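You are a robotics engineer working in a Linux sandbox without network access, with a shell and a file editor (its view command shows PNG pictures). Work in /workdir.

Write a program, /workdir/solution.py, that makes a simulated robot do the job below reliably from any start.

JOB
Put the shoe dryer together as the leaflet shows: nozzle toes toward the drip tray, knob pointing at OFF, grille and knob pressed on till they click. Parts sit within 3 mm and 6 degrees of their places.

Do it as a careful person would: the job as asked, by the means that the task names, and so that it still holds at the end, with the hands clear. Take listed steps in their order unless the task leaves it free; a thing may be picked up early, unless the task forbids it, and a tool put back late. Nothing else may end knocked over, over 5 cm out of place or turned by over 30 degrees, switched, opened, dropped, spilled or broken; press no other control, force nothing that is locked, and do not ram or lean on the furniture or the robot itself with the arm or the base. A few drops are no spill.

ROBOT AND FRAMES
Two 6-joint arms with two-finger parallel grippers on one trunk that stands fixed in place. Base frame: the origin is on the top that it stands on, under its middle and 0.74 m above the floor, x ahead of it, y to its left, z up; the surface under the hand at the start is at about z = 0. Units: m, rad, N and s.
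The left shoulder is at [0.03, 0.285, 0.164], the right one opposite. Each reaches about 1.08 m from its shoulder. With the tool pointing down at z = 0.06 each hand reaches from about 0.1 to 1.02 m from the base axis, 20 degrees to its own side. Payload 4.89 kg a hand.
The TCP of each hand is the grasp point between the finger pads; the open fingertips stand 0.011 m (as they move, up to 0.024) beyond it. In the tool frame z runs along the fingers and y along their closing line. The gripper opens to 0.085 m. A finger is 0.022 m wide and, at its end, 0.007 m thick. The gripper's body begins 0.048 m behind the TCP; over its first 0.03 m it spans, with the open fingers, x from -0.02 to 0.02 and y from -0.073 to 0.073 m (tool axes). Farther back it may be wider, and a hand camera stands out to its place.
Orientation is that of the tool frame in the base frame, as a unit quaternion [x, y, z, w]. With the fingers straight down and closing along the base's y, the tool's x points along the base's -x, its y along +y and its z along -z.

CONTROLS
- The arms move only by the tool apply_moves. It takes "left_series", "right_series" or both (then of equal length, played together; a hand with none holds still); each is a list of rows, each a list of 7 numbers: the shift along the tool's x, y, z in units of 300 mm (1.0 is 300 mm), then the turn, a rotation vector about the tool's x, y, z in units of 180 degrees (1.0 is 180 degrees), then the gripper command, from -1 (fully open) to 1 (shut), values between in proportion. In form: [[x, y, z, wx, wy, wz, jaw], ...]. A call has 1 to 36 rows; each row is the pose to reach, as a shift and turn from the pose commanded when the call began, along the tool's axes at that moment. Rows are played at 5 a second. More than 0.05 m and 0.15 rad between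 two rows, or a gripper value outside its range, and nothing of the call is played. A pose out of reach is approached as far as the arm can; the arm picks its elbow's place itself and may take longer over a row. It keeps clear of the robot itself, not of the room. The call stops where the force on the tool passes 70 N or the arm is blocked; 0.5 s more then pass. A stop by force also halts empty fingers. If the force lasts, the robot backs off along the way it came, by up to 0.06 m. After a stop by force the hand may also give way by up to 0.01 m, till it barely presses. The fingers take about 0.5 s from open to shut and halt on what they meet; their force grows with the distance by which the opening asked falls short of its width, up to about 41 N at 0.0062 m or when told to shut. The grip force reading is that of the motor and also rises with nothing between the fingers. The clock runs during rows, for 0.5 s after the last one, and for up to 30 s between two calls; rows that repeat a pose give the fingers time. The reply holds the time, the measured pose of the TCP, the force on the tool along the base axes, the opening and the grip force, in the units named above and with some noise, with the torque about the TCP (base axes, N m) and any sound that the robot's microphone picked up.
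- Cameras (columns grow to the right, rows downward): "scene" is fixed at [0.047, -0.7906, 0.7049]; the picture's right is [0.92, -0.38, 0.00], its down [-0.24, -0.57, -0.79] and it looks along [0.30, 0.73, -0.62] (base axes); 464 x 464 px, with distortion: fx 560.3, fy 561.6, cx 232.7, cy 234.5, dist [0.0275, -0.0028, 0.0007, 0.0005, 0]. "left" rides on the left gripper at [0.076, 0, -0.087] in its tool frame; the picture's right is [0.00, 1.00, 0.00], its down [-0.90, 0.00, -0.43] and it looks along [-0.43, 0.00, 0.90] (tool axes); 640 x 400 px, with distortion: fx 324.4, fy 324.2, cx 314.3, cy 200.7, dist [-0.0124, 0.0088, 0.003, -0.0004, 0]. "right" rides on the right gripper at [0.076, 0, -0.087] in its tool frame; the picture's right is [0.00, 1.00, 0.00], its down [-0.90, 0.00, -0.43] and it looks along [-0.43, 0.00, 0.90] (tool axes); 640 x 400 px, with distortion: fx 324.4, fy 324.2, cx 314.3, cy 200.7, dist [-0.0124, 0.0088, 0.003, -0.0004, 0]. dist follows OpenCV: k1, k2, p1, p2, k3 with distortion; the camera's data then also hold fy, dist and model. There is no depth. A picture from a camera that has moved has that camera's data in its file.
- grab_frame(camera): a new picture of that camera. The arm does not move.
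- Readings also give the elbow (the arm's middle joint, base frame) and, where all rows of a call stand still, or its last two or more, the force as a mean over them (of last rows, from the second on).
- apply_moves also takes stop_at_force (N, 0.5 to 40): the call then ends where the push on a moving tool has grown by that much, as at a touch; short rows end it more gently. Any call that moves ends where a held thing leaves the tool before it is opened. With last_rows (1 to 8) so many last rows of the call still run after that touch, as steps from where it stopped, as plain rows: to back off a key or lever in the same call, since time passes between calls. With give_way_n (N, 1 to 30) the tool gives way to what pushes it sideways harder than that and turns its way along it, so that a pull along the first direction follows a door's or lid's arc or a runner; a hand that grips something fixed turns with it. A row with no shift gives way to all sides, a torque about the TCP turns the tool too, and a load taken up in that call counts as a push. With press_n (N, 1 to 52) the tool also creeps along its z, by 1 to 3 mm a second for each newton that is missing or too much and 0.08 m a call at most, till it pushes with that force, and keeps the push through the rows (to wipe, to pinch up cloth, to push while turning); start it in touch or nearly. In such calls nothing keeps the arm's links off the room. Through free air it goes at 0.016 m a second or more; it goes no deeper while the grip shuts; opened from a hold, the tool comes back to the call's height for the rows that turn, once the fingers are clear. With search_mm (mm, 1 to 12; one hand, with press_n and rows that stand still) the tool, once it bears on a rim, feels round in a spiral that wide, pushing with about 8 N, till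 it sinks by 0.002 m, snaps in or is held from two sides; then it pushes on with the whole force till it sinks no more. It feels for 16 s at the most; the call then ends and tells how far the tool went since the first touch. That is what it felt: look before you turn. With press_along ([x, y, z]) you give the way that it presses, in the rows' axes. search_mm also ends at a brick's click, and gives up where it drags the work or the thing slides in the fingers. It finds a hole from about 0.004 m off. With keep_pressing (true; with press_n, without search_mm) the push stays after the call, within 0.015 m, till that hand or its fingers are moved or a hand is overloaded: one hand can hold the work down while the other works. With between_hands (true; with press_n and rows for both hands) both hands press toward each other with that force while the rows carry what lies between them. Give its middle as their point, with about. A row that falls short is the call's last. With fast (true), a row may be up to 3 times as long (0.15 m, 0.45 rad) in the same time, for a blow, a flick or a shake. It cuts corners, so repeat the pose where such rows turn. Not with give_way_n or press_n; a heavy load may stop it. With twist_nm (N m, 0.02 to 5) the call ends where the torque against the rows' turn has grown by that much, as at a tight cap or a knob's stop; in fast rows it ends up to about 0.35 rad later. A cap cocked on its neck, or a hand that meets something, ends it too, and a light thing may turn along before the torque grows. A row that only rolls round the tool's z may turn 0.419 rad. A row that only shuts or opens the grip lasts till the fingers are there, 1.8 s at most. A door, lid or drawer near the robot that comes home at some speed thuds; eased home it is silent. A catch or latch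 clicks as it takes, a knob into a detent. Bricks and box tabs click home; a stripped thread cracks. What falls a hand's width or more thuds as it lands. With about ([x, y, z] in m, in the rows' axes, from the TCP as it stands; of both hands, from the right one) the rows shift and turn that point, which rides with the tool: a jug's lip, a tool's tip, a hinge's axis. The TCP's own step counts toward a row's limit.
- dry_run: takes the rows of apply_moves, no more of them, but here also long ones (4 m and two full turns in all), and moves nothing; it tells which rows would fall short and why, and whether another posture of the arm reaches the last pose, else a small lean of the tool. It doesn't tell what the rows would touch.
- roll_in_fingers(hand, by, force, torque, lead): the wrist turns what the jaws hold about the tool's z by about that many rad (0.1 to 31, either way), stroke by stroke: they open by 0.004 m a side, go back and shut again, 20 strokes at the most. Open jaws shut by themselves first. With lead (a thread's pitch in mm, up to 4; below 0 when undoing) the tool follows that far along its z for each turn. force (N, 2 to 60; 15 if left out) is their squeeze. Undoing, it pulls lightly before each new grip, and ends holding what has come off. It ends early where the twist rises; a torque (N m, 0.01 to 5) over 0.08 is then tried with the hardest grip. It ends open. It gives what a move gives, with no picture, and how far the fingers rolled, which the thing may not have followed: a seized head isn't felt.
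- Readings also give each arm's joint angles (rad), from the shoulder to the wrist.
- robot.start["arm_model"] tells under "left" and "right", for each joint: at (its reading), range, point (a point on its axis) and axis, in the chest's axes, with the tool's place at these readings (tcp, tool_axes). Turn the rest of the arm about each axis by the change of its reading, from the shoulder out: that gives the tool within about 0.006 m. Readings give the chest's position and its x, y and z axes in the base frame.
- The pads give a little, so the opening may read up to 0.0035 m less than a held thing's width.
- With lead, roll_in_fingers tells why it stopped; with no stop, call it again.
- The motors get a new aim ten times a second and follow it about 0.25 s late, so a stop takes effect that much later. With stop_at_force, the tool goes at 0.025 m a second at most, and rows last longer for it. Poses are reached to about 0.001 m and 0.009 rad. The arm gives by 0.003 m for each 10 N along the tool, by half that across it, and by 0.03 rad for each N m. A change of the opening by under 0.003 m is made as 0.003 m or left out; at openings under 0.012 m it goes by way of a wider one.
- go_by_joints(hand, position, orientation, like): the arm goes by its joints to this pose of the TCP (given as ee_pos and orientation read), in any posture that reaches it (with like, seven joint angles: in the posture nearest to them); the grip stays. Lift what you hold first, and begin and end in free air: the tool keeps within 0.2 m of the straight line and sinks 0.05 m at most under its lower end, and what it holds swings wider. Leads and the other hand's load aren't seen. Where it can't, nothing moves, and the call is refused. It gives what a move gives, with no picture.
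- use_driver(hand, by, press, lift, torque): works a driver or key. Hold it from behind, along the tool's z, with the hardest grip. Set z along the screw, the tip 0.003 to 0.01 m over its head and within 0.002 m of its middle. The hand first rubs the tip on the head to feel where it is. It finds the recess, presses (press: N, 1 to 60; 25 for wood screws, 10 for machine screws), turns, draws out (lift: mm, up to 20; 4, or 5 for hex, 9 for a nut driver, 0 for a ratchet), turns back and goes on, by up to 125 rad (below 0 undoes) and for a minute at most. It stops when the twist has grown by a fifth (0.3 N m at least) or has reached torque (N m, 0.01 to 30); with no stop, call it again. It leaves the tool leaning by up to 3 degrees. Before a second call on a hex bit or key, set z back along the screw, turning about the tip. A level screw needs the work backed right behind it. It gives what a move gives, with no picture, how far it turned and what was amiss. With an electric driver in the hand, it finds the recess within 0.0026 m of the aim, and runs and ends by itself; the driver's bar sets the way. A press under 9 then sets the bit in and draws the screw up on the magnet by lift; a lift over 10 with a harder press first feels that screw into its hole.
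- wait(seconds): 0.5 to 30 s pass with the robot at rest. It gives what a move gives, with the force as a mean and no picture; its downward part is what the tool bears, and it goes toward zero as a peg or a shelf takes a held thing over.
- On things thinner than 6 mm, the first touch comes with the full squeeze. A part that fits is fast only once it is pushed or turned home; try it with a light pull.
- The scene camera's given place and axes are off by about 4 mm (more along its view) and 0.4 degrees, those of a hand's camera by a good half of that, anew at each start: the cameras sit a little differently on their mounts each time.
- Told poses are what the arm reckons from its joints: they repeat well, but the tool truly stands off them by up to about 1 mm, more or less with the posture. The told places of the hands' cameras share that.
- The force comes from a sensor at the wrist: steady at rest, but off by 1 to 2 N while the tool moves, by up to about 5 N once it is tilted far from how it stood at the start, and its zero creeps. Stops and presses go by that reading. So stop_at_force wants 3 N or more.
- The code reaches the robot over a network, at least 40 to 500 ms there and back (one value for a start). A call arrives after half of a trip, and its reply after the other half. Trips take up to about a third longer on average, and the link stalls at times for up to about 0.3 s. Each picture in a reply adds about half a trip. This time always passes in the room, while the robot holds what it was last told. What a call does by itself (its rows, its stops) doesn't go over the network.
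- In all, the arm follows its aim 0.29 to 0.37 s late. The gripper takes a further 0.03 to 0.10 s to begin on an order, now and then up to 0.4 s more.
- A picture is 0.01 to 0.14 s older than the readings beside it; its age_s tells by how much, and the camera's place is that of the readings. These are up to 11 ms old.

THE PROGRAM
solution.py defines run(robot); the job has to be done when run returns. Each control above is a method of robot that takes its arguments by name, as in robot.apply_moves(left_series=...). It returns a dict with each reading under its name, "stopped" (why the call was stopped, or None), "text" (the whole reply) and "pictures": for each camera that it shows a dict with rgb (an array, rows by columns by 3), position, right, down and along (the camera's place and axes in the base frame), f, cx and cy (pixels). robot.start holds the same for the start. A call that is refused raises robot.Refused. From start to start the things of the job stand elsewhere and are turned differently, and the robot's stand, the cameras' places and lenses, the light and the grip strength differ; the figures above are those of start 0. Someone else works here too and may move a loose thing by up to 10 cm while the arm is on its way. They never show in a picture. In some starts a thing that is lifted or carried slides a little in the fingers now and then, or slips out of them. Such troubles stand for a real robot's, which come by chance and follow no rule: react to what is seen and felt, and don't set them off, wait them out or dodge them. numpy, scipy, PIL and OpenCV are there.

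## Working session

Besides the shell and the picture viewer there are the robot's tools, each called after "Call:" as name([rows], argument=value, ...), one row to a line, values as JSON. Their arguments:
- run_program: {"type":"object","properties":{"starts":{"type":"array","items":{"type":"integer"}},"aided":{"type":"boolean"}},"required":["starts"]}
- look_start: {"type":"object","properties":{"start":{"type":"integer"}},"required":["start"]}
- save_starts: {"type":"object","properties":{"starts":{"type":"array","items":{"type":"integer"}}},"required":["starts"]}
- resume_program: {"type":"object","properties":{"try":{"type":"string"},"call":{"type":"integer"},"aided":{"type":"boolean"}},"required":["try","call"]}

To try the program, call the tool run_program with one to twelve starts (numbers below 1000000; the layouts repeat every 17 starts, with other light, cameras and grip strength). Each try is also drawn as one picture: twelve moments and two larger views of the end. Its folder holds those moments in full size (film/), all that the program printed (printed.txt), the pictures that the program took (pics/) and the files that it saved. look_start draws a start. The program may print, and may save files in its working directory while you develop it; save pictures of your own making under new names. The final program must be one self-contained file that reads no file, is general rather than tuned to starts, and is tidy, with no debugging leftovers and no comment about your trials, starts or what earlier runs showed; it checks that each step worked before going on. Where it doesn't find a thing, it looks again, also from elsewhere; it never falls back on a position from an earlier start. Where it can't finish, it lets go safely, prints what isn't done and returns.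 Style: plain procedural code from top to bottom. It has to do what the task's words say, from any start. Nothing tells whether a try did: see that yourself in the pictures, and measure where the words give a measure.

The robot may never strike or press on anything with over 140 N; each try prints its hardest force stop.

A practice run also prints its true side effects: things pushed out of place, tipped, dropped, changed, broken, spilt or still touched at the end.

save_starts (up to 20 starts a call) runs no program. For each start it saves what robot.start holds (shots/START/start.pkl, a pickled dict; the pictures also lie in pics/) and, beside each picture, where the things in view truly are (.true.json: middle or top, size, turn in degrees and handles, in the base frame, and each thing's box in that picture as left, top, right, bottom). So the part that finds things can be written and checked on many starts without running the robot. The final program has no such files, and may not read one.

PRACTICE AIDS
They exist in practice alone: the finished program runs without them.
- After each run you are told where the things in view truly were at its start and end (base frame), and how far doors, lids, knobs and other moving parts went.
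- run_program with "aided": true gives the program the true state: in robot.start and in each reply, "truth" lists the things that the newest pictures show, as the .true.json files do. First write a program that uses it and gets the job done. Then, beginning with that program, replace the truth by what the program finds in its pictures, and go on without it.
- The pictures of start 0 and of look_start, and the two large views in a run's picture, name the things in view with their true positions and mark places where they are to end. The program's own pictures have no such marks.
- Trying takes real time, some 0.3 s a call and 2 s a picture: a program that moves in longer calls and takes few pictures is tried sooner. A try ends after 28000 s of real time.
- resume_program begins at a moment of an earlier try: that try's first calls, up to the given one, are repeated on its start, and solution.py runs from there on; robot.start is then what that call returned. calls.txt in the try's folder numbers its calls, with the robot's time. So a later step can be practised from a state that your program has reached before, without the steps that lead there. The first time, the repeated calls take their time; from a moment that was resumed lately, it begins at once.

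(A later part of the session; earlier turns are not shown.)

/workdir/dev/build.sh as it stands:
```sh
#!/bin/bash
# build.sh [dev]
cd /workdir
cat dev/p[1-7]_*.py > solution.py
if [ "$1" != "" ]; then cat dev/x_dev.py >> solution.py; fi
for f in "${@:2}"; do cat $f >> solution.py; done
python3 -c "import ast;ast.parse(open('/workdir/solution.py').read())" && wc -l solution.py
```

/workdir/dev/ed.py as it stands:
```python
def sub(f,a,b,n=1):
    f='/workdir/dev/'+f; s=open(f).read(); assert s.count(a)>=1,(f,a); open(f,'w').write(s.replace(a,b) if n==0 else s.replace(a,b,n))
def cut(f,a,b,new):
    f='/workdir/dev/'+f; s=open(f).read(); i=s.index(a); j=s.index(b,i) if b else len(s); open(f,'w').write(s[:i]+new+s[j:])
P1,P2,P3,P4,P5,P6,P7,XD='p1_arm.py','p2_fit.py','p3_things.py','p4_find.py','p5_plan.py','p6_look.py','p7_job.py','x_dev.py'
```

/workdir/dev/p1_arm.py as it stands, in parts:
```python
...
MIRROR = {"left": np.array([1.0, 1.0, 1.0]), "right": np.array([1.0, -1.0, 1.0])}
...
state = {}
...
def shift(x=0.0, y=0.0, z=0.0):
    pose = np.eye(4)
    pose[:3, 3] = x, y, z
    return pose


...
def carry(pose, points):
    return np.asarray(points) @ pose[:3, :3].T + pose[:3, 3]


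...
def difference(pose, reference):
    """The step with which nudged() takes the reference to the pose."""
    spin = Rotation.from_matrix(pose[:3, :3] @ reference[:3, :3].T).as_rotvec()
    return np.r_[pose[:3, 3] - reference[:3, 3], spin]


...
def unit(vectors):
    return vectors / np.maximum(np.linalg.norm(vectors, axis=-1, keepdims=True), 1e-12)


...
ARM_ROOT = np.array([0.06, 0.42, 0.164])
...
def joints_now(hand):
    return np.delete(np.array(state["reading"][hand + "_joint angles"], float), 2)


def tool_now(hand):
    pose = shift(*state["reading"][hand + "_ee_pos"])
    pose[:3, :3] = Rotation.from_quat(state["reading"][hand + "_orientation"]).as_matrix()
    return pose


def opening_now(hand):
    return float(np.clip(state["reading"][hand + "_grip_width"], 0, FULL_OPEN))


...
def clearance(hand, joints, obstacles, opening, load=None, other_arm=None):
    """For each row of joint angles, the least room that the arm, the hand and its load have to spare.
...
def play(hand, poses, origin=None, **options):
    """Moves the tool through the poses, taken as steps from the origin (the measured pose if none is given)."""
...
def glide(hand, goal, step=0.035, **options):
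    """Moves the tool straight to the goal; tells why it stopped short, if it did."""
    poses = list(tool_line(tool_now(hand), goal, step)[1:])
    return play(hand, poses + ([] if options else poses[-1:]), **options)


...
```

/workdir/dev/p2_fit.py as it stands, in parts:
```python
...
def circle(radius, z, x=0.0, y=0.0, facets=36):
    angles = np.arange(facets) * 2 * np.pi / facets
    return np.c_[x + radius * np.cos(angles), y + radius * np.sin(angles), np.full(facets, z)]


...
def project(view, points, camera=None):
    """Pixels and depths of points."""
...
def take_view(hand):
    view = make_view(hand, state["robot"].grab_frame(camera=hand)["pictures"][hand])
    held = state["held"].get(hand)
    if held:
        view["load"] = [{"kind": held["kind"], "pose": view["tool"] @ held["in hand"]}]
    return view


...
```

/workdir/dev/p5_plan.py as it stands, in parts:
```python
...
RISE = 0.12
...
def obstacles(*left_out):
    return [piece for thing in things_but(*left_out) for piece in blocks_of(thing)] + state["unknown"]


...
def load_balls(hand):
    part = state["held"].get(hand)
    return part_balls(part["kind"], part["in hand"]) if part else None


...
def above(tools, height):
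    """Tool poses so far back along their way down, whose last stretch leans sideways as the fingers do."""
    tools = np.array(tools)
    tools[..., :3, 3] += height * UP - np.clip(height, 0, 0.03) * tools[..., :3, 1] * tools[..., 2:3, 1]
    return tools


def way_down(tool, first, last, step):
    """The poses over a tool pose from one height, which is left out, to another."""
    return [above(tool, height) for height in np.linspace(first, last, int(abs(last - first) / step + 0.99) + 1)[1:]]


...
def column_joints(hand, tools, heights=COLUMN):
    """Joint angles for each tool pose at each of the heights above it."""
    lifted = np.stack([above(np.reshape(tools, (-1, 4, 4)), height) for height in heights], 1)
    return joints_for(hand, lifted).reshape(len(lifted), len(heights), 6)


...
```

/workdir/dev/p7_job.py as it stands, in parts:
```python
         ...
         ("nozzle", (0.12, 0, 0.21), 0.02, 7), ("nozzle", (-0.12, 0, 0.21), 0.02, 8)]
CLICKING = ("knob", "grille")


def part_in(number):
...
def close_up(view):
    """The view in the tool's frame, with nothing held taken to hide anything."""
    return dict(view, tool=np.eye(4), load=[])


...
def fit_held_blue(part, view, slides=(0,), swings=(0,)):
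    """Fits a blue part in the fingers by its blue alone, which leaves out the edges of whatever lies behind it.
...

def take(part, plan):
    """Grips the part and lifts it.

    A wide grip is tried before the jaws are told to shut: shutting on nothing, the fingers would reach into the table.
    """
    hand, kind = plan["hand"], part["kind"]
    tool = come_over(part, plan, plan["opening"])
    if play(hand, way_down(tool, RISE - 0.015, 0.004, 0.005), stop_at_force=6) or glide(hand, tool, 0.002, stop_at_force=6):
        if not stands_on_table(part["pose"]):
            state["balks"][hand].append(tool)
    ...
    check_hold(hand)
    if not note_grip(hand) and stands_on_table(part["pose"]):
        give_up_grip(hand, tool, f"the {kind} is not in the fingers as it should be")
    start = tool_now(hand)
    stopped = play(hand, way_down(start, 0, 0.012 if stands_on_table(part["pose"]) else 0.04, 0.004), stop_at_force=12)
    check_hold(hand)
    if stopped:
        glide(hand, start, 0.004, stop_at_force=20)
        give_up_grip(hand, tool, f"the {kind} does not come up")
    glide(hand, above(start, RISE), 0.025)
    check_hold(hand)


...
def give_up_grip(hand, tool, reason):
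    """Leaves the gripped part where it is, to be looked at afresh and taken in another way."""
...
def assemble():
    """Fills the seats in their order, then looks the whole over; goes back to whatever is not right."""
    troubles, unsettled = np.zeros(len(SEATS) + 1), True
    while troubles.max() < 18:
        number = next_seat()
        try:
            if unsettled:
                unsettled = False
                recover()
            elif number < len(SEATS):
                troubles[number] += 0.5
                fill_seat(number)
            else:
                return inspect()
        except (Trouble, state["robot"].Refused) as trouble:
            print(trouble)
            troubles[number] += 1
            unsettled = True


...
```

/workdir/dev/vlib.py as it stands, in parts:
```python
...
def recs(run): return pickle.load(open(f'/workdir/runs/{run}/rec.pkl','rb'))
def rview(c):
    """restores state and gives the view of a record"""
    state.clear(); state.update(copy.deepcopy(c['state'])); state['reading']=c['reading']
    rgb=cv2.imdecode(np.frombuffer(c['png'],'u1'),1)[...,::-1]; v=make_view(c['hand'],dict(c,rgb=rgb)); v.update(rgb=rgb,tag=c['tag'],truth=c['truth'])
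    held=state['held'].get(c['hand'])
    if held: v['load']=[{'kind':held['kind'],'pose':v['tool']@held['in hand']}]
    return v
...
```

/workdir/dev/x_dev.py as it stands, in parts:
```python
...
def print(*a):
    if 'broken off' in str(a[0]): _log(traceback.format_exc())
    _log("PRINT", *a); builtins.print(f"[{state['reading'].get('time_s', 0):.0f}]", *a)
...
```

```bash
cd /workdir; export OMP_NUM_THREADS=1; cat > dev/e.py <<'E'
exec(open('/workdir/dev/vlib.py').read())
import copy
a=cv2.imread('runs/037_start134/scene.png'); ims=[cv2.resize(a,(400,400))]
R=recs('036_start134'); best=[]
for i,c in enumerate(R[:70]):
    v=rview(c); px,d=project(v,np.array([[.1,.44,.06]])); 
    if 90<px[0,0]<550 and 70<px[0,1]<330 and d[0]>0: best.append((d[0],i))
for d,i in sorted(best)[:2]:
    v=rview(R[i]); im=(255*(v['rgb'][...,::-1]/255.)**.6).astype('u1').copy(); print(i,v['hand'],joints_now('left').round(2))
    for r,z,col in((.076,0,(0,255,0)),(.064,.1,(0,255,255))):
        for p in project(v,circle(r,z,.06,.42))[0]: cv2.circle(im,tuple(map(int,p)),1,col,-1)
    ims.append(im)
cv2.imwrite('pics/a.png',np.hstack(ims))
E
python3 dev/e.py
```

```text
29 right [ 0.   -0.12  1.61  1.93  1.57  0.  ]
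3 left [0.51 0.03 1.71 0.91 1.61 0.03]
```

View /workdir/pics/a.png

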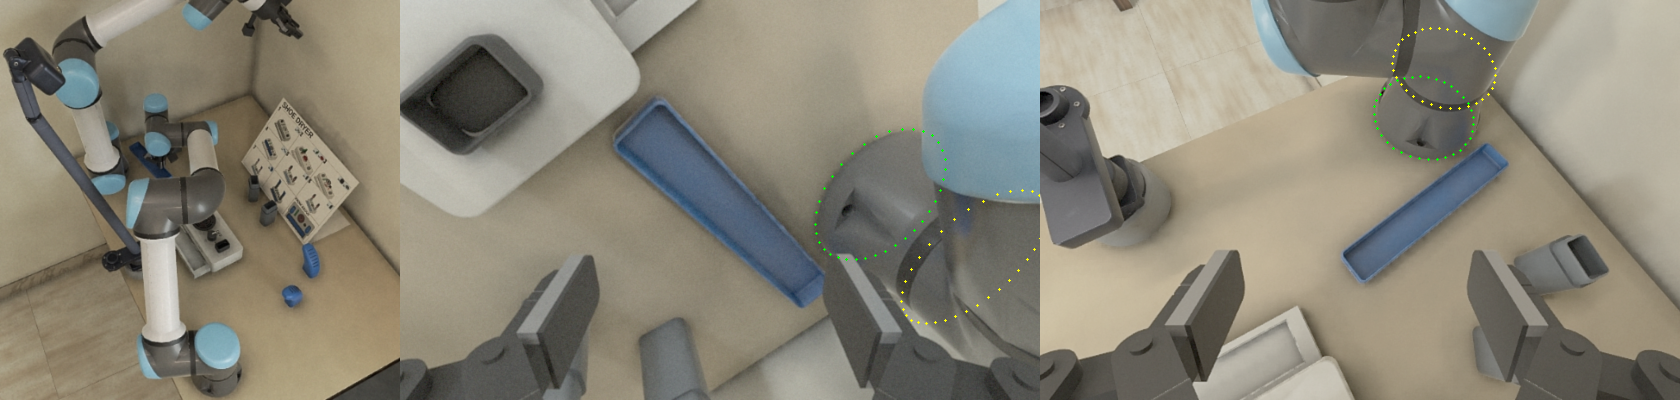

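```bash
cd /workdir; export OMP_NUM_THREADS=1 OPENBLAS_NUM_THREADS=1; cat > dev/e.py <<'E'
exec(open('/workdir/dev/ed.py').read())
sub(P7,'''def take(part, plan):
''','''def step_from_foot(hand):
    """Where the held part would graze an arm's foot on its way up, takes it aside as far as there is room."""
    tool, load = tool_now(hand), load_balls(hand)
    away = (carry(tool, load[:, :3]) - ARM_ROOT * MIRROR["left" if tool[1, 3] > 0 else "right"])[:, :2]
    gaps = np.linalg.norm(away, axis=1) - load[:, 3]
    for length in np.arange(min(FOOT_BERTH - gaps.min(), 0.025), 0.003, -0.005):
        aside = shift(*length * unit(away[gaps.argmin()])) @ tool
        if clearance(hand, column_joints(hand, aside)[0], obstacles(), opening_now(hand), load).min() > 0:
            glide(hand, aside, 0.004, stop_at_force=6)
            return


def take(part, plan):
''')
sub(P7,'''    glide(hand, above(start, RISE), 0.025)
''','''    step_from_foot(hand)
    glide(hand, shift(*(tool_now(hand) - lifted)[:2, 3]) @ above(start, RISE), 0.025)
''')
sub(P7,'''        give_up_grip(hand, tool, f"the {kind} does not come up")
''','''        give_up_grip(hand, tool, f"the {kind} does not come up")
    lifted = tool_now(hand)
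''')
# tidier: let the function give the step that it made
sub(P7,'''    lifted = tool_now(hand)
    step_from_foot(hand)
    glide(hand, shift(*(tool_now(hand) - lifted)[:2, 3]) @ above(start, RISE), 0.025)
''','''    glide(hand, step_from_foot(hand) @ above(start, RISE), 0.025)
''')
sub(P7,'''takes it aside as far as there is room."""''','''takes it aside if there is room; gives that step."""''')
sub(P7,'''        aside = shift(*length * unit(away[gaps.argmin()])) @ tool
        if clearance(hand, column_joints(hand, aside)[0], obstacles(), opening_now(hand), load).min() > 0:
            glide(hand, aside, 0.004, stop_at_force=6)
            return
''','''        step = shift(*length * unit(away[gaps.argmin()]))
        if clearance(hand, column_joints(hand, step @ tool)[0], obstacles(), opening_now(hand), load).min() > 0:
            glide(hand, step @ tool, 0.004, stop_at_force=6)
            break
    return shift(*(tool_now(hand) - tool)[:2, 3])
''')
sub(P7,'CLICKING = ("knob", "grille")\n','CLICKING = ("knob", "grille")\nFOOT_BERTH = 0.106\n')
sub(P7,'while troubles.max() < 18:','while troubles.max() < 24:')
E
python3 dev/e.py; cat > dev/x_exp.py <<'E'

def assemble():
    hand='right'; p=state['held'][hand]; g=p['in hand']; start=tool_now(hand)
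    play(hand, way_down(start, 0, 0.012, 0.004), stop_at_force=12)
    step=step_from_foot(hand); builtins.print('step',step[:3,3].round(4))
    for h in np.arange(0.024,0.121,0.016):
        s=glide(hand,step@above(start,h),0.004); v=take_view(hand)
        f=fit_held_blue(p,close_up(v),(0,),(0,8,-8,16,-16)); d=difference(f['pose'],g); r=state['reading']
        builtins.print(round(h,3),np.degrees(d[4]).round(1),r['right_ft_force'],r['right_ft_torque'],s)
def leave(): pass
E
bash dev/build.sh dev dev/x_resume.py dev/x_exp.py
```

```text
2505 solution.py
```

Call:
resume_program(try="036_start134", call=240)

```text
start 134: the program ran to its end; ended at 595 s after 16 calls; force stops 0; side effects: sd tray is still touched; picture: runs/038_start134/film.png
truly, at the start (base frame, m): dryer body middle [0.301, -0.016, 0.04], turned -91.0 degrees; charcoal filter middle [0.399, 0.199, 0.027], turned 17.0 degrees; drip tray middle [0.189, 0.334, 0.011], turned 99.0 degrees; air tube middle [0.469, -0.038, 0.048], turned -82.0 degrees; air tube middle [0.363, 0.302, 0.048], turned 60.0 degrees; air tube middle [0.477, 0.077, 0.048], turned -24.0 degrees; air tube middle [0.322, 0.407, 0.048], turned -97.0 degrees; shoe nozzle middle [0.49, -0.257, 0.049], turned -180.0 degrees; shoe nozzle middle [0.37, -0.335, 0.049], turned -81.0 degrees; fan grille middle [0.147, -0.305, 0.012], turned 17.0 degrees; timer knob middle [0.311, -0.41, 0.01], turned 50.0 degrees; dryer leaflet middle [0.618, 0.023, 0.133], turned -89.0 degrees
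truly, at the end (base frame, m): dryer body middle [0.223, 0.026, 0.04], turned -87.0 degrees; fan wheel middle [0.253, 0.027, 0.036], turned 50.0 degrees; drip tray middle [0.203, 0.334, 0.131], turned 99.0 degrees; air tube middle [0.469, -0.038, 0.048], turned -82.0 degrees; air tube middle [0.363, 0.302, 0.048], turned 60.0 degrees; air tube middle [0.477, 0.077, 0.048], turned -24.0 degrees; air tube middle [0.322, 0.407, 0.048], turned -97.0 degrees; shoe nozzle middle [0.49, -0.257, 0.049], turned -180.0 degrees; shoe nozzle middle [0.37, -0.335, 0.049], turned -81.0 degrees; fan grille middle [0.253, 0.027, 0.066], turned 82.0 degrees; timer knob middle [0.246, -0.043, 0.07], turned -87.0 degrees
step [0.0142 0.0001 0.    ]
0.024 -0.5 [0.1, 0.1, -0.7] [-0.03, 0.0, 0.0] None
0.04 -0.5 [-0.2, 0.0, -0.9] [-0.03, -0.06, -0.01] None
0.056 -0.5 [-0.2, 0.1, -0.3] [-0.06, -0.07, 0.01] None
0.072 -0.5 [-0.4, -0.6, -1.0] [0.04, -0.07, 0.0] None
0.088 -0.6 [-0.4, 0.3, -0.5] [-0.09, -0.08, 0.0] None
0.104 -0.6 [-0.3, -0.3, -0.7] [0.01, -0.05, 0.0] None
0.12 -0.7 [-0.3, -0.4, -1.0] [0.03, -0.02, -0.02] None
[594] Not done: tray, tube, tube, tube, tube, nozzle, nozzle
pecks {} views 7 calls 256 real 21 cpu 1
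```

Call:
run_program(starts=[141,142,143,144,145,146,147,148,149,150,151,152], aided=false)

```text
start 141: the program ran to its end; ended at 708 s after 384 calls; force stops 0; side effects: none; picture: runs/039_start141/film.png
truly, at the start (base frame, m): dryer body middle [0.303, 0.053, 0.04], turned -90.0 degrees; fan wheel middle [0.354, -0.205, 0.014], turned -9.0 degrees; charcoal filter middle [0.454, 0.4, 0.027], turned 106.0 degrees; drip tray middle [0.24, 0.384, 0.011], turned -75.0 degrees; air tube middle [0.453, -0.016, 0.048], turned 141.0 degrees; air tube middle [0.109, 0.17, 0.048], turned 151.0 degrees; air tube middle [0.409, 0.268, 0.048], turned -180.0 degrees; air tube middle [0.441, 0.058, 0.048], turned -5.0 degrees; shoe nozzle middle [0.443, -0.191, 0.049], turned -7.0 degrees; shoe nozzle middle [0.504, -0.33, 0.049], turned -167.0 degrees; fan grille middle [0.199, -0.207, 0.012], turned -49.0 degrees; timer knob middle [0.362, -0.329, 0.01], turned -56.0 degrees; dryer leaflet middle [0.617, 0.053, 0.133], turned -90.0 degrees
truly, at the end (base frame, m): dryer body middle [0.303, 0.053, 0.04], turned -90.0 degrees; fan wheel middle [0.333, 0.053, 0.036], turned 16.0 degrees; charcoal filter middle [0.333, 0.123, 0.049], turned 90.0 degrees; drip tray middle [0.244, 0.054, 0.025], turned -90.0 degrees; air tube middle [0.333, -0.067, 0.183], turned 90.0 degrees; air tube middle [0.333, -0.067, 0.108], turned 90.0 degrees; air tube middle [0.333, 0.173, 0.108], turned -90.0 degrees; air tube middle [0.333, 0.173, 0.183], turned -90.0 degrees; shoe nozzle middle [0.319, 0.173, 0.259], turned -89.0 degrees; shoe nozzle middle [0.319, -0.067, 0.259], turned -90.0 degrees; fan grille middle [0.333, 0.053, 0.066], turned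 -16.0 degrees; timer knob middle [0.323, -0.017, 0.07], turned -90.0 degrees; dryer leaflet middle [0.617, 0.053, 0.133], turned -90.0 degrees
the wheel is not in the fingers
The shoe dryer is put together.

start 142: the program ran to its end; ended at 648 s after 360 calls; force stops 0; side effects: none; picture: runs/039_start142/film.png
truly, at the start (base frame, m): dryer body middle [0.33, -0.056, 0.04], turned -4.0 degrees; fan wheel middle [0.037, -0.28, 0.014], turned -104.0 degrees; charcoal filter middle [0.32, 0.311, 0.027], turned 63.0 degrees; drip tray middle [0.128, 0.217, 0.011], turned -143.0 degrees; air tube middle [0.477, 0.091, 0.048], turned 177.0 degrees; air tube middle [0.381, 0.236, 0.048], turned -144.0 degrees; air tube middle [0.288, 0.223, 0.048], turned -11.0 degrees; air tube middle [0.412, 0.382, 0.048], turned 125.0 degrees; shoe nozzle middle [0.246, -0.219, 0.049], turned 73.0 degrees; shoe nozzle middle [0.4, -0.291, 0.049], turned 129.0 degrees; fan grille middle [0.219, -0.349, 0.012], turned -102.0 degrees; timer knob middle [0.345, -0.465, 0.01], turned 106.0 degrees; dryer leaflet middle [0.617, -0.047, 0.133], turned -90.0 degrees
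truly, at the end (base frame, m): dryer body middle [0.33, -0.056, 0.04], turned -4.0 degrees; fan wheel middle [0.332, -0.026, 0.036], turned -179.0 degrees; charcoal filter middle [0.262, -0.02, 0.049], turned -4.0 degrees; drip tray middle [0.325, -0.115, 0.025], turned 175.0 degrees; air tube middle [0.452, -0.035, 0.108], turned 176.0 degrees; air tube middle [0.212, -0.017, 0.108], turned 176.0 degrees; air tube middle [0.452, -0.035, 0.183], turned -4.0 degrees; air tube middle [0.212, -0.017, 0.183], turned 176.0 degrees; shoe nozzle middle [0.212, -0.031, 0.259], turned -3.0 degrees; shoe nozzle middle [0.451, -0.049, 0.259], turned -4.0 degrees; fan grille middle [0.332, -0.026, 0.066], turned -79.0 degrees; timer knob middle [0.401, -0.041, 0.07], turned -3.0 degrees
The shoe dryer is put together.

start 143: the program ran to its end; ended at 771 s after 438 calls; force stops 0; side effects: none; picture: runs/039_start143/film.png
truly, at the start (base frame, m): dryer body middle [0.303, -0.047, 0.04], turned -90.0 degrees; fan wheel middle [0.196, -0.301, 0.014], turned -175.0 degrees; charcoal filter middle [0.508, 0.206, 0.027], turned 95.0 degrees; air tube middle [0.455, -0.06, 0.048], turned -83.0 degrees; air tube middle [0.405, 0.177, 0.048], turned 88.0 degrees; air tube middle [0.257, 0.294, 0.048], turned 75.0 degrees; air tube middle [0.429, 0.252, 0.048], turned 28.0 degrees; shoe nozzle middle [0.388, -0.284, 0.049], turned -119.0 degrees; shoe nozzle middle [0.362, -0.438, 0.049], turned 151.0 degrees; fan grille middle [0.202, -0.408, 0.012], turned -168.0 degrees; timer knob middle [0.244, -0.507, 0.01], turned 72.0 degrees; dryer leaflet middle [0.611, -0.074, 0.133], turned -86.0 degrees
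truly, at the end (base frame, m): dryer body middle [0.303, -0.047, 0.04], turned -90.0 degrees; fan wheel middle [0.333, -0.047, 0.036], turned -150.0 degrees; charcoal filter middle [0.333, 0.023, 0.049], turned 90.0 degrees; drip tray middle [0.244, -0.047, 0.025], turned -90.0 degrees; air tube middle [0.333, -0.167, 0.108], turned -90.0 degrees; air tube middle [0.334, -0.167, 0.183], turned 90.0 degrees; air tube middle [0.333, 0.073, 0.183], turned 90.0 degrees; air tube middle [0.333, 0.073, 0.108], turned 90.0 degrees; shoe nozzle middle [0.319, 0.073, 0.259], turned -90.0 degrees; shoe nozzle middle [0.319, -0.167, 0.259], turned -90.0 degrees; fan grille middle [0.333, -0.047, 0.066], turned 170.0 degrees; timer knob middle [0.323, -0.117, 0.07], turned -90.0 degrees
the grille is not in the fingers
the tray is not in the fingers
The shoe dryer is put together.

start 144: the program ran to its end; ended at 592 s after 341 calls; force stops 0; side effects: none; picture: runs/039_start144/film.png
truly, at the start (base frame, m): dryer body middle [0.269, -0.003, 0.04], turned 166.0 degrees; fan wheel middle [0.222, -0.198, 0.014], turned 166.0 degrees; charcoal filter middle [0.356, 0.337, 0.027], turned -26.0 degrees; drip tray middle [0.266, 0.36, 0.011], turned -97.0 degrees; air tube middle [0.359, 0.249, 0.048], turned 41.0 degrees; air tube middle [0.369, 0.417, 0.048], turned -73.0 degrees; air tube middle [0.134, 0.233, 0.048], turned 86.0 degrees; air tube middle [0.425, 0.199, 0.048], turned -5.0 degrees; shoe nozzle middle [0.369, -0.193, 0.049], turned 96.0 degrees; shoe nozzle middle [0.387, -0.299, 0.049], turned -108.0 degrees; fan grille middle [0.109, -0.277, 0.012], turned 148.0 degrees; timer knob middle [0.454, -0.377, 0.01], turned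 114.0 degrees; dryer leaflet middle [0.599, -0.016, 0.133], turned -90.0 degrees
truly, at the end (base frame, m): dryer body middle [0.269, -0.003, 0.04], turned 166.0 degrees; fan wheel middle [0.262, -0.032, 0.036], turned -179.0 degrees; charcoal filter middle [0.33, -0.048, 0.049], turned 167.0 degrees; drip tray middle [0.284, 0.054, 0.025], turned 166.0 degrees; air tube middle [0.379, -0.06, 0.108], turned -14.0 degrees; air tube middle [0.146, -0.004, 0.108], turned 166.0 degrees; air tube middle [0.379, -0.06, 0.183], turned 166.0 degrees; air tube middle [0.146, -0.004, 0.183], turned -14.0 degrees; shoe nozzle middle [0.149, 0.009, 0.259], turned 166.0 degrees; shoe nozzle middle [0.383, -0.047, 0.259], turned 166.0 degrees; fan grille middle [0.262, -0.032, 0.066], turned 158.0 degrees; timer knob middle [0.196, -0.006, 0.07], turned 166.0 degrees
the tube has moved
The shoe dryer is put together.

start 145: the program ran to its end; ended at 638 s after 357 calls; force stops 0; side effects: none; picture: runs/039_start145/film.png
truly, at the start (base frame, m): dryer body middle [0.25, 0.051, 0.04], turned -92.0 degrees; fan wheel middle [-0.025, -0.131, 0.014], turned 0.0 degrees; charcoal filter middle [0.025, 0.202, 0.027], turned 76.0 degrees; drip tray middle [0.184, 0.375, 0.011], turned -90.0 degrees; air tube middle [0.312, 0.299, 0.048], turned -156.0 degrees; air tube middle [0.448, 0.334, 0.048], turned -101.0 degrees; air tube middle [0.436, 0.419, 0.048], turned 144.0 degrees; shoe nozzle middle [0.287, -0.189, 0.049], turned 37.0 degrees; shoe nozzle middle [0.434, -0.303, 0.049], turned 40.0 degrees; fan grille middle [0.199, -0.317, 0.012], turned -31.0 degrees; timer knob middle [0.293, -0.308, 0.01], turned -41.0 degrees; dryer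 leaflet middle [0.509, 0.046, 0.133], turned -104.0 degrees
truly, at the end (base frame, m): dryer body middle [0.25, 0.051, 0.04], turned -92.0 degrees; fan wheel middle [0.28, 0.05, 0.036], turned -33.0 degrees; charcoal filter middle [0.282, 0.12, 0.049], turned -92.0 degrees; drip tray middle [0.191, 0.053, 0.025], turned 88.0 degrees; air tube middle [0.283, 0.17, 0.183], turned 88.0 degrees; air tube middle [0.276, -0.07, 0.183], turned -91.0 degrees; air tube middle [0.283, 0.17, 0.108], turned -91.0 degrees; air tube middle [0.276, -0.07, 0.108], turned 88.0 degrees; shoe nozzle middle [0.269, 0.17, 0.259], turned -91.0 degrees; shoe nozzle middle [0.262, -0.07, 0.259], turned -91.0 degrees; fan grille middle [0.28, 0.05, 0.066], turned -4.0 degrees; timer knob middle [0.268, -0.02, 0.07], turned -91.0 degrees; dryer leaflet middle [0.509, 0.046, 0.133], turned -104.0 degrees
The shoe dryer is put together.

start 146: the program ran to its end; ended at 689 s after 357 calls; force stops 0; side effects: none; picture: runs/039_start146/film.png
truly, at the start (base frame, m): dryer body middle [0.31, -0.045, 0.04], turned -93.0 degrees; fan wheel middle [0.136, -0.205, 0.014], turned -94.0 degrees; charcoal filter middle [0.473, 0.161, 0.027], turned -19.0 degrees; drip tray middle [0.131, 0.266, 0.011], turned 1.0 degrees; air tube middle [0.457, 0.034, 0.048], turned -138.0 degrees; air tube middle [0.13, -0.049, 0.048], turned 166.0 degrees; air tube middle [0.162, 0.115, 0.048], turned -26.0 degrees; air tube middle [0.379, 0.356, 0.048], turned -54.0 degrees; shoe nozzle middle [0.416, -0.287, 0.049], turned -140.0 degrees; shoe nozzle middle [0.339, -0.414, 0.049], turned -40.0 degrees; fan grille middle [0.199, -0.34, 0.012], turned 33.0 degrees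; timer knob middle [0.403, -0.511, 0.01], turned -134.0 degrees; dryer leaflet middle [0.617, -0.076, 0.133], turned -89.0 degrees
truly, at the end (base frame, m): dryer body middle [0.31, -0.045, 0.04], turned -93.0 degrees; fan wheel middle [0.34, -0.047, 0.036], turned -70.0 degrees; drip tray middle [0.251, -0.042, 0.025], turned -93.0 degrees; air tube middle [0.346, 0.073, 0.108], turned -93.0 degrees; air tube middle [0.346, 0.073, 0.183], turned -93.0 degrees; air tube middle [0.334, -0.166, 0.108], turned -93.0 degrees; air tube middle [0.334, -0.166, 0.183], turned -93.0 degrees; shoe nozzle middle [0.32, -0.165, 0.259], turned -93.0 degrees; shoe nozzle middle [0.332, 0.075, 0.259], turned -94.0 degrees; fan grille middle [0.34, -0.047, 0.066], turned 43.0 degrees; timer knob middle [0.326, -0.116, 0.07], turned -94.0 degrees
The shoe dryer is put together.

start 147: the program ran to its end; ended at 687 s after 387 calls; force stops 0; side effects: none; picture: runs/039_start147/film.png
truly, at the start (base frame, m): dryer body middle [0.282, -0.067, 0.04], turned 90.0 degrees; drip tray middle [0.233, 0.263, 0.011], turned -90.0 degrees; air tube middle [0.442, 0.341, 0.048], turned 157.0 degrees; air tube middle [0.137, 0.12, 0.048], turned -57.0 degrees; air tube middle [0.442, -0.014, 0.048], turned -5.0 degrees; air tube middle [0.382, 0.249, 0.048], turned -35.0 degrees; shoe nozzle middle [0.368, -0.284, 0.049], turned -66.0 degrees; shoe nozzle middle [0.489, -0.332, 0.049], turned -172.0 degrees; fan grille middle [0.18, -0.355, 0.012], turned -11.0 degrees; timer knob middle [0.277, -0.382, 0.01], turned 30.0 degrees; dryer leaflet middle [0.616, -0.036, 0.133], turned -91.0 degrees
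truly, at the end (base frame, m): dryer body middle [0.282, -0.066, 0.04], turned 90.0 degrees; fan wheel middle [0.252, -0.066, 0.036], turned 26.0 degrees; charcoal filter middle [0.252, -0.136, 0.049], turned -90.0 degrees; drip tray middle [0.341, -0.067, 0.025], turned -90.0 degrees; air tube middle [0.252, -0.186, 0.183], turned 90.0 degrees; air tube middle [0.252, -0.186, 0.108], turned -90.0 degrees; air tube middle [0.252, 0.054, 0.108], turned -90.0 degrees; air tube middle [0.252, 0.054, 0.183], turned -90.0 degrees; shoe nozzle middle [0.266, -0.185, 0.259], turned 91.0 degrees; shoe nozzle middle [0.267, 0.054, 0.259], turned 89.0 degrees; fan grille middle [0.252, -0.066, 0.066], turned -30.0 degrees; timer knob middle [0.262, 0.004, 0.07], turned 90.0 degrees
no way to the grille
The shoe dryer is put together.

start 148: the program ran to its end; ended at 947 s after 421 calls; force stops 0; side effects: none; picture: runs/039_start148/film.png
truly, at the start (base frame, m): dryer body middle [0.272, 0.085, 0.04], turned -89.0 degrees; fan wheel middle [0.082, -0.091, 0.014], turned -163.0 degrees; charcoal filter middle [0.144, 0.242, 0.007], turned 75.0 degrees; drip tray middle [0.216, 0.401, 0.011], turned -95.0 degrees; air tube middle [0.056, 0.182, 0.048], turned 88.0 degrees; air tube middle [0.413, 0.095, 0.048], turned -74.0 degrees; air tube middle [0.405, 0.334, 0.048], turned 29.0 degrees; shoe nozzle middle [0.209, -0.143, 0.049], turned -87.0 degrees; shoe nozzle middle [0.319, -0.292, 0.049], turned 135.0 degrees; fan grille middle [0.15, -0.282, 0.012], turned 139.0 degrees; timer knob middle [0.414, -0.31, 0.01], turned -62.0 degrees; dryer leaflet middle [0.565, 0.114, 0.133], turned -91.0 degrees
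truly, at the end (base frame, m): dryer body middle [0.272, 0.085, 0.04], turned -89.0 degrees; fan wheel middle [0.302, 0.086, 0.036], turned -161.0 degrees; charcoal filter middle [0.301, 0.155, 0.049], turned -89.0 degrees; drip tray middle [0.213, 0.083, 0.025], turned 91.0 degrees; air tube middle [0.299, 0.205, 0.183], turned 91.0 degrees; air tube middle [0.304, -0.035, 0.183], turned 91.0 degrees; air tube middle [0.304, -0.035, 0.108], turned -89.0 degrees; air tube middle [0.299, 0.206, 0.108], turned 91.0 degrees; shoe nozzle middle [0.285, 0.205, 0.259], turned -88.0 degrees; shoe nozzle middle [0.29, -0.035, 0.259], turned -89.0 degrees; fan grille middle [0.302, 0.085, 0.066], turned 174.0 degrees; timer knob middle [0.293, 0.015, 0.07], turned -90.0 degrees; dryer leaflet middle [0.565, 0.114, 0.133], turned -91.0 degrees
The shoe dryer is put together.

start 149: the program ran to its end; ended at 691 s after 369 calls; force stops 0; side effects: none; picture: runs/039_start149/film.png
truly, at the start (base frame, m): dryer body middle [0.303, 0.053, 0.04], turned -90.0 degrees; fan wheel middle [0.128, -0.19, 0.014], turned 26.0 degrees; charcoal filter middle [0.49, 0.371, 0.027], turned 102.0 degrees; drip tray middle [0.238, 0.417, 0.011], turned -100.0 degrees; air tube middle [0.438, 0.03, 0.048], turned -170.0 degrees; air tube middle [0.355, 0.309, 0.048], turned -111.0 degrees; air tube middle [0.445, 0.289, 0.048], turned 100.0 degrees; air tube middle [0.449, 0.501, 0.048], turned 138.0 degrees; shoe nozzle middle [0.426, -0.198, 0.049], turned 50.0 degrees; shoe nozzle middle [0.389, -0.386, 0.049], turned 88.0 degrees; fan grille middle [0.259, -0.184, 0.012], turned -80.0 degrees; timer knob middle [0.248, -0.389, 0.01], turned -110.0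 degrees; dryer leaflet middle [0.589, 0.016, 0.133], turned -91.0 degrees
truly, at the end (base frame, m): dryer body middle [0.303, 0.053, 0.04], turned -90.0 degrees; fan wheel middle [0.333, 0.053, 0.036], turned 56.0 degrees; charcoal filter middle [0.333, 0.123, 0.049], turned 90.0 degrees; drip tray middle [0.245, 0.053, 0.025], turned 90.0 degrees; air tube middle [0.334, -0.067, 0.183], turned -90.0 degrees; air tube middle [0.333, 0.173, 0.108], turned -90.0 degrees; air tube middle [0.333, -0.067, 0.108], turned 90.0 degrees; air tube middle [0.333, 0.173, 0.183], turned 90.0 degrees; shoe nozzle middle [0.319, 0.173, 0.259], turned -90.0 degrees; shoe nozzle middle [0.319, -0.067, 0.259], turned -90.0 degrees; fan grille middle [0.333, 0.053, 0.066], turned -49.0 degrees; timer knob middle [0.323, -0.017, 0.07], turned -90.0 degrees; dryer leaflet middle [0.589, 0.016, 0.133], turned -91.0 degrees
the tray is not in the fingers
The shoe dryer is put together.

start 150: the program ran to its end; ended at 736 s after 397 calls; force stops 0; side effects: none; picture: runs/039_start150/film.png
truly, at the start (base frame, m): dryer body middle [0.32, -0.059, 0.04], turned -89.0 degrees; fan wheel middle [0.137, -0.127, 0.014], turned -87.0 degrees; charcoal filter middle [0.319, 0.175, 0.027], turned -166.0 degrees; drip tray middle [0.197, 0.286, 0.011], turned -98.0 degrees; air tube middle [0.143, 0.106, 0.048], turned 78.0 degrees; air tube middle [0.448, 0.183, 0.048], turned 113.0 degrees; air tube middle [0.297, 0.366, 0.048], turned 42.0 degrees; air tube middle [0.465, 0.022, 0.048], turned 58.0 degrees; shoe nozzle middle [0.379, -0.283, 0.049], turned 163.0 degrees; shoe nozzle middle [0.471, -0.394, 0.049], turned 50.0 degrees; fan grille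 middle [0.195, -0.365, 0.012], turned -99.0 degrees; timer knob middle [0.26, -0.456, 0.01], turned -64.0 degrees; dryer leaflet middle [0.617, -0.037, 0.133], turned -88.0 degrees
truly, at the end (base frame, m): dryer body middle [0.32, -0.059, 0.04], turned -88.0 degrees; fan wheel middle [0.35, -0.059, 0.036], turned -58.0 degrees; charcoal filter middle [0.348, 0.012, 0.049], turned 91.0 degrees; drip tray middle [0.261, -0.06, 0.025], turned -88.0 degrees; air tube middle [0.353, -0.179, 0.183], turned 92.0 degrees; air tube middle [0.346, 0.061, 0.108], turned 91.0 degrees; air tube middle [0.346, 0.062, 0.183], turned -88.0 degrees; air tube middle [0.353, -0.179, 0.108], turned 92.0 degrees; shoe nozzle middle [0.332, 0.061, 0.259], turned -88.0 degrees; shoe nozzle middle [0.339, -0.179, 0.259], turned -88.0 degrees; fan grille middle [0.35, -0.058, 0.066], turned 52.0 degrees; timer knob middle [0.342, -0.129, 0.07], turned -88.0 degrees
no way to the grille
the fingers met something on their way down to the tray
The shoe dryer is put together.

start 151: the program ran to its end; ended at 671 s after 337 calls; force stops 0; side effects: none; picture: runs/039_start151/film.png
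truly, at the start (base frame, m): dryer body middle [0.301, -0.016, 0.04], turned -91.0 degrees; fan wheel middle [0.147, -0.198, 0.014], turned 17.0 degrees; charcoal filter middle [0.399, 0.199, 0.027], turned 17.0 degrees; drip tray middle [0.189, 0.334, 0.011], turned 99.0 degrees; air tube middle [0.469, -0.038, 0.048], turned -82.0 degrees; air tube middle [0.363, 0.302, 0.048], turned 60.0 degrees; air tube middle [0.477, 0.077, 0.048], turned -24.0 degrees; air tube middle [0.322, 0.407, 0.048], turned -97.0 degrees; shoe nozzle middle [0.49, -0.257, 0.049], turned -180.0 degrees; shoe nozzle middle [0.37, -0.335, 0.049], turned -81.0 degrees; fan grille middle [0.147, -0.305, 0.012], turned 17.0 degrees; timer knob middle [0.311, -0.41, 0.01], turned 50.0 degrees; dryer leaflet middle [0.618, 0.023, 0.133], turned -89.0 degrees
truly, at the end (base frame, m): dryer body middle [0.301, -0.016, 0.04], turned -91.0 degrees; fan wheel middle [0.332, -0.017, 0.036], turned 42.0 degrees; charcoal filter middle [0.333, 0.053, 0.049], turned 88.0 degrees; drip tray middle [0.242, -0.014, 0.025], turned 89.0 degrees; air tube middle [0.329, -0.137, 0.108], turned -91.0 degrees; air tube middle [0.329, -0.137, 0.183], turned 89.0 degrees; air tube middle [0.334, 0.103, 0.108], turned -91.0 degrees; air tube middle [0.335, 0.103, 0.183], turned -91.0 degrees; shoe nozzle middle [0.315, -0.136, 0.259], turned -91.0 degrees; shoe nozzle middle [0.321, 0.104, 0.259], turned -91.0 degrees; fan grille middle [0.331, -0.017, 0.066], turned 161.0 degrees; timer knob middle [0.32, -0.086, 0.07], turned -90.0 degrees; dryer leaflet middle [0.618, 0.023, 0.133], turned -89.0 degrees
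The shoe dryer is put together.

start 152: the program ran to its end; ended at 698 s after 365 calls; force stops 0; side effects: none; picture: runs/039_start152/film.png
truly, at the start (base frame, m): dryer body middle [0.387, 0.062, 0.04], turned -89.0 degrees; fan wheel middle [0.16, -0.035, 0.014], turned 122.0 degrees; charcoal filter middle [0.204, 0.162, 0.027], turned 95.0 degrees; drip tray middle [0.245, 0.421, 0.011], turned -100.0 degrees; air tube middle [0.349, 0.373, 0.048], turned 138.0 degrees; air tube middle [0.031, 0.158, 0.048], turned 163.0 degrees; air tube middle [0.437, 0.49, 0.048], turned 23.0 degrees; air tube middle [0.327, 0.466, 0.048], turned 10.0 degrees; shoe nozzle middle [0.364, -0.165, 0.049], turned 110.0 degrees; shoe nozzle middle [0.516, -0.209, 0.049], turned 14.0 degrees; fan grille middle [0.112, -0.177, 0.012], turned 18.0 degrees; timer knob middle [0.253, -0.338, 0.01], turned -164.0 degrees; dryer leaflet middle [0.61, 0.075, 0.133], turned -91.0 degrees
truly, at the end (base frame, m): dryer body middle [0.387, 0.062, 0.04], turned -89.0 degrees; fan wheel middle [0.418, 0.063, 0.036], turned 153.0 degrees; charcoal filter middle [0.417, 0.132, 0.049], turned 91.0 degrees; drip tray middle [0.328, 0.061, 0.025], turned -89.0 degrees; air tube middle [0.419, -0.057, 0.108], turned 91.0 degrees; air tube middle [0.415, 0.183, 0.183], turned -89.0 degrees; air tube middle [0.415, 0.183, 0.108], turned -89.0 degrees; air tube middle [0.419, -0.057, 0.183], turned -89.0 degrees; shoe nozzle middle [0.405, -0.057, 0.259], turned -90.0 degrees; shoe nozzle middle [0.401, 0.183, 0.259], turned -88.0 degrees; fan grille middle [0.417, 0.063, 0.066], turned 47.0 degrees; timer knob middle [0.408, -0.007, 0.07], turned -89.0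 degrees; dryer leaflet middle [0.61, 0.075, 0.133], turned -91.0 degrees
The shoe dryer is put together.
```

```bash
cd /workdir && python3 - <<'E'
import glob
from PIL import Image, ImageDraw
ims=[]
for s in range(141,153):
    p=sorted(glob.glob(f'runs/039_start{s}/pics/*.png'))
    im=Image.open(p[-3]).convert('RGB').resize((480,300))
    ImageDraw.Draw(im).text((5,5),f'{s} {p[-3].split("/")[-1]}',fill=(255,0,0))
    ims.append(im)
W=Image.new('RGB',(480*3,300*4))
for i,im in enumerate(ims): W.paste(im,((i%3)*480,(i//3)*300))
W.save('/tmp/final_sheet.png')
E
tail -30 runs/039_start146/printed.txt; ls runs/039_start146
```

```text
The shoe dryer is put together.
calls.txt
film
film.png
pics
printed.txt
solution.py
```

View /tmp/final_sheet.png

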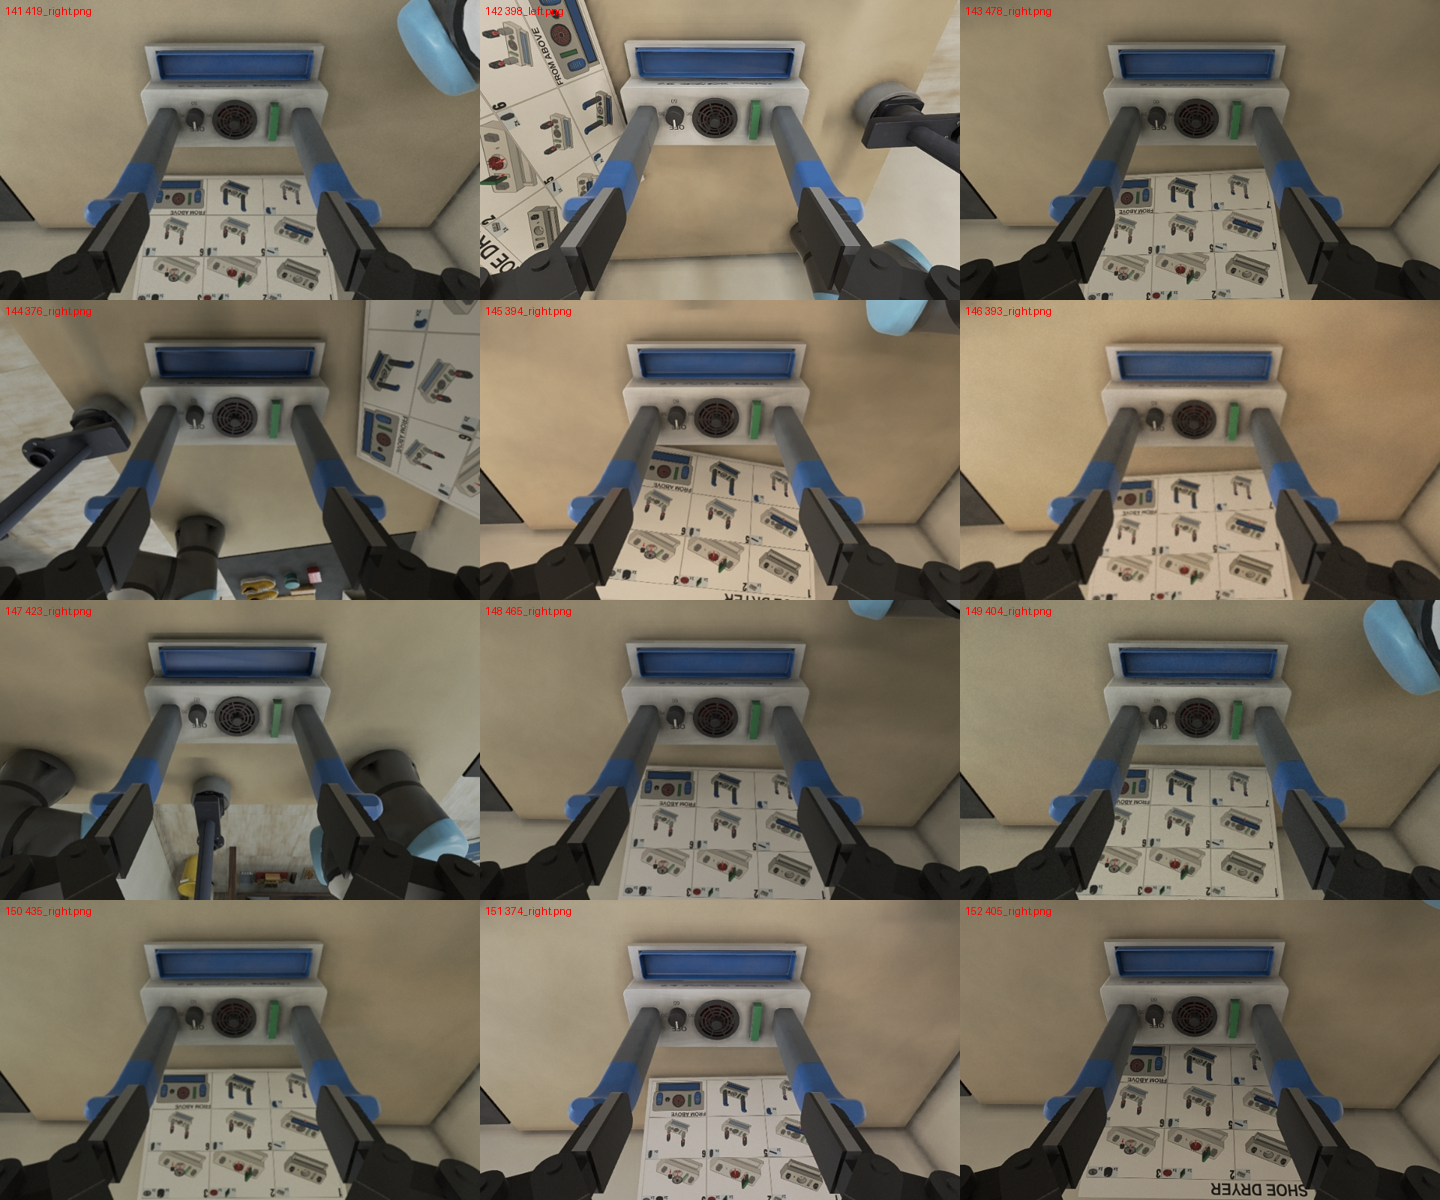

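```bash
cd /workdir && for s in $(seq 141 152); do printf "%s %s | " $s $(md5sum runs/039_start$s/solution.py | cut -c1-8); tr '\n' ';' < runs/039_start$s/printed.txt; echo; done; python3 -c "import ast;ast.parse(open('solution.py').read());print('ok')"; grep -nE "open\(|truth|pickle|\.load\(" solution.py | head
```

```text
141 9861e960 | the wheel is not in the fingers;The shoe dryer is put together.;
142 9861e960 | The shoe dryer is put together.;
143 9861e960 | the grille is not in the fingers;the tray is not in the fingers;The shoe dryer is put together.;
144 9861e960 | the tube has moved;The shoe dryer is put together.;
145 9861e960 | The shoe dryer is put together.;
146 9861e960 | The shoe dryer is put together.;
147 9861e960 | no way to the grille;The shoe dryer is put together.;
148 9861e960 | The shoe dryer is put together.;
149 9861e960 | the tray is not in the fingers;The shoe dryer is put together.;
150 9861e960 | no way to the grille;the fingers met something on their way down to the tray;The shoe dryer is put together.;
151 9861e960 | The shoe dryer is put together.;
152 9861e960 | The shoe dryer is put together.;
ok
```

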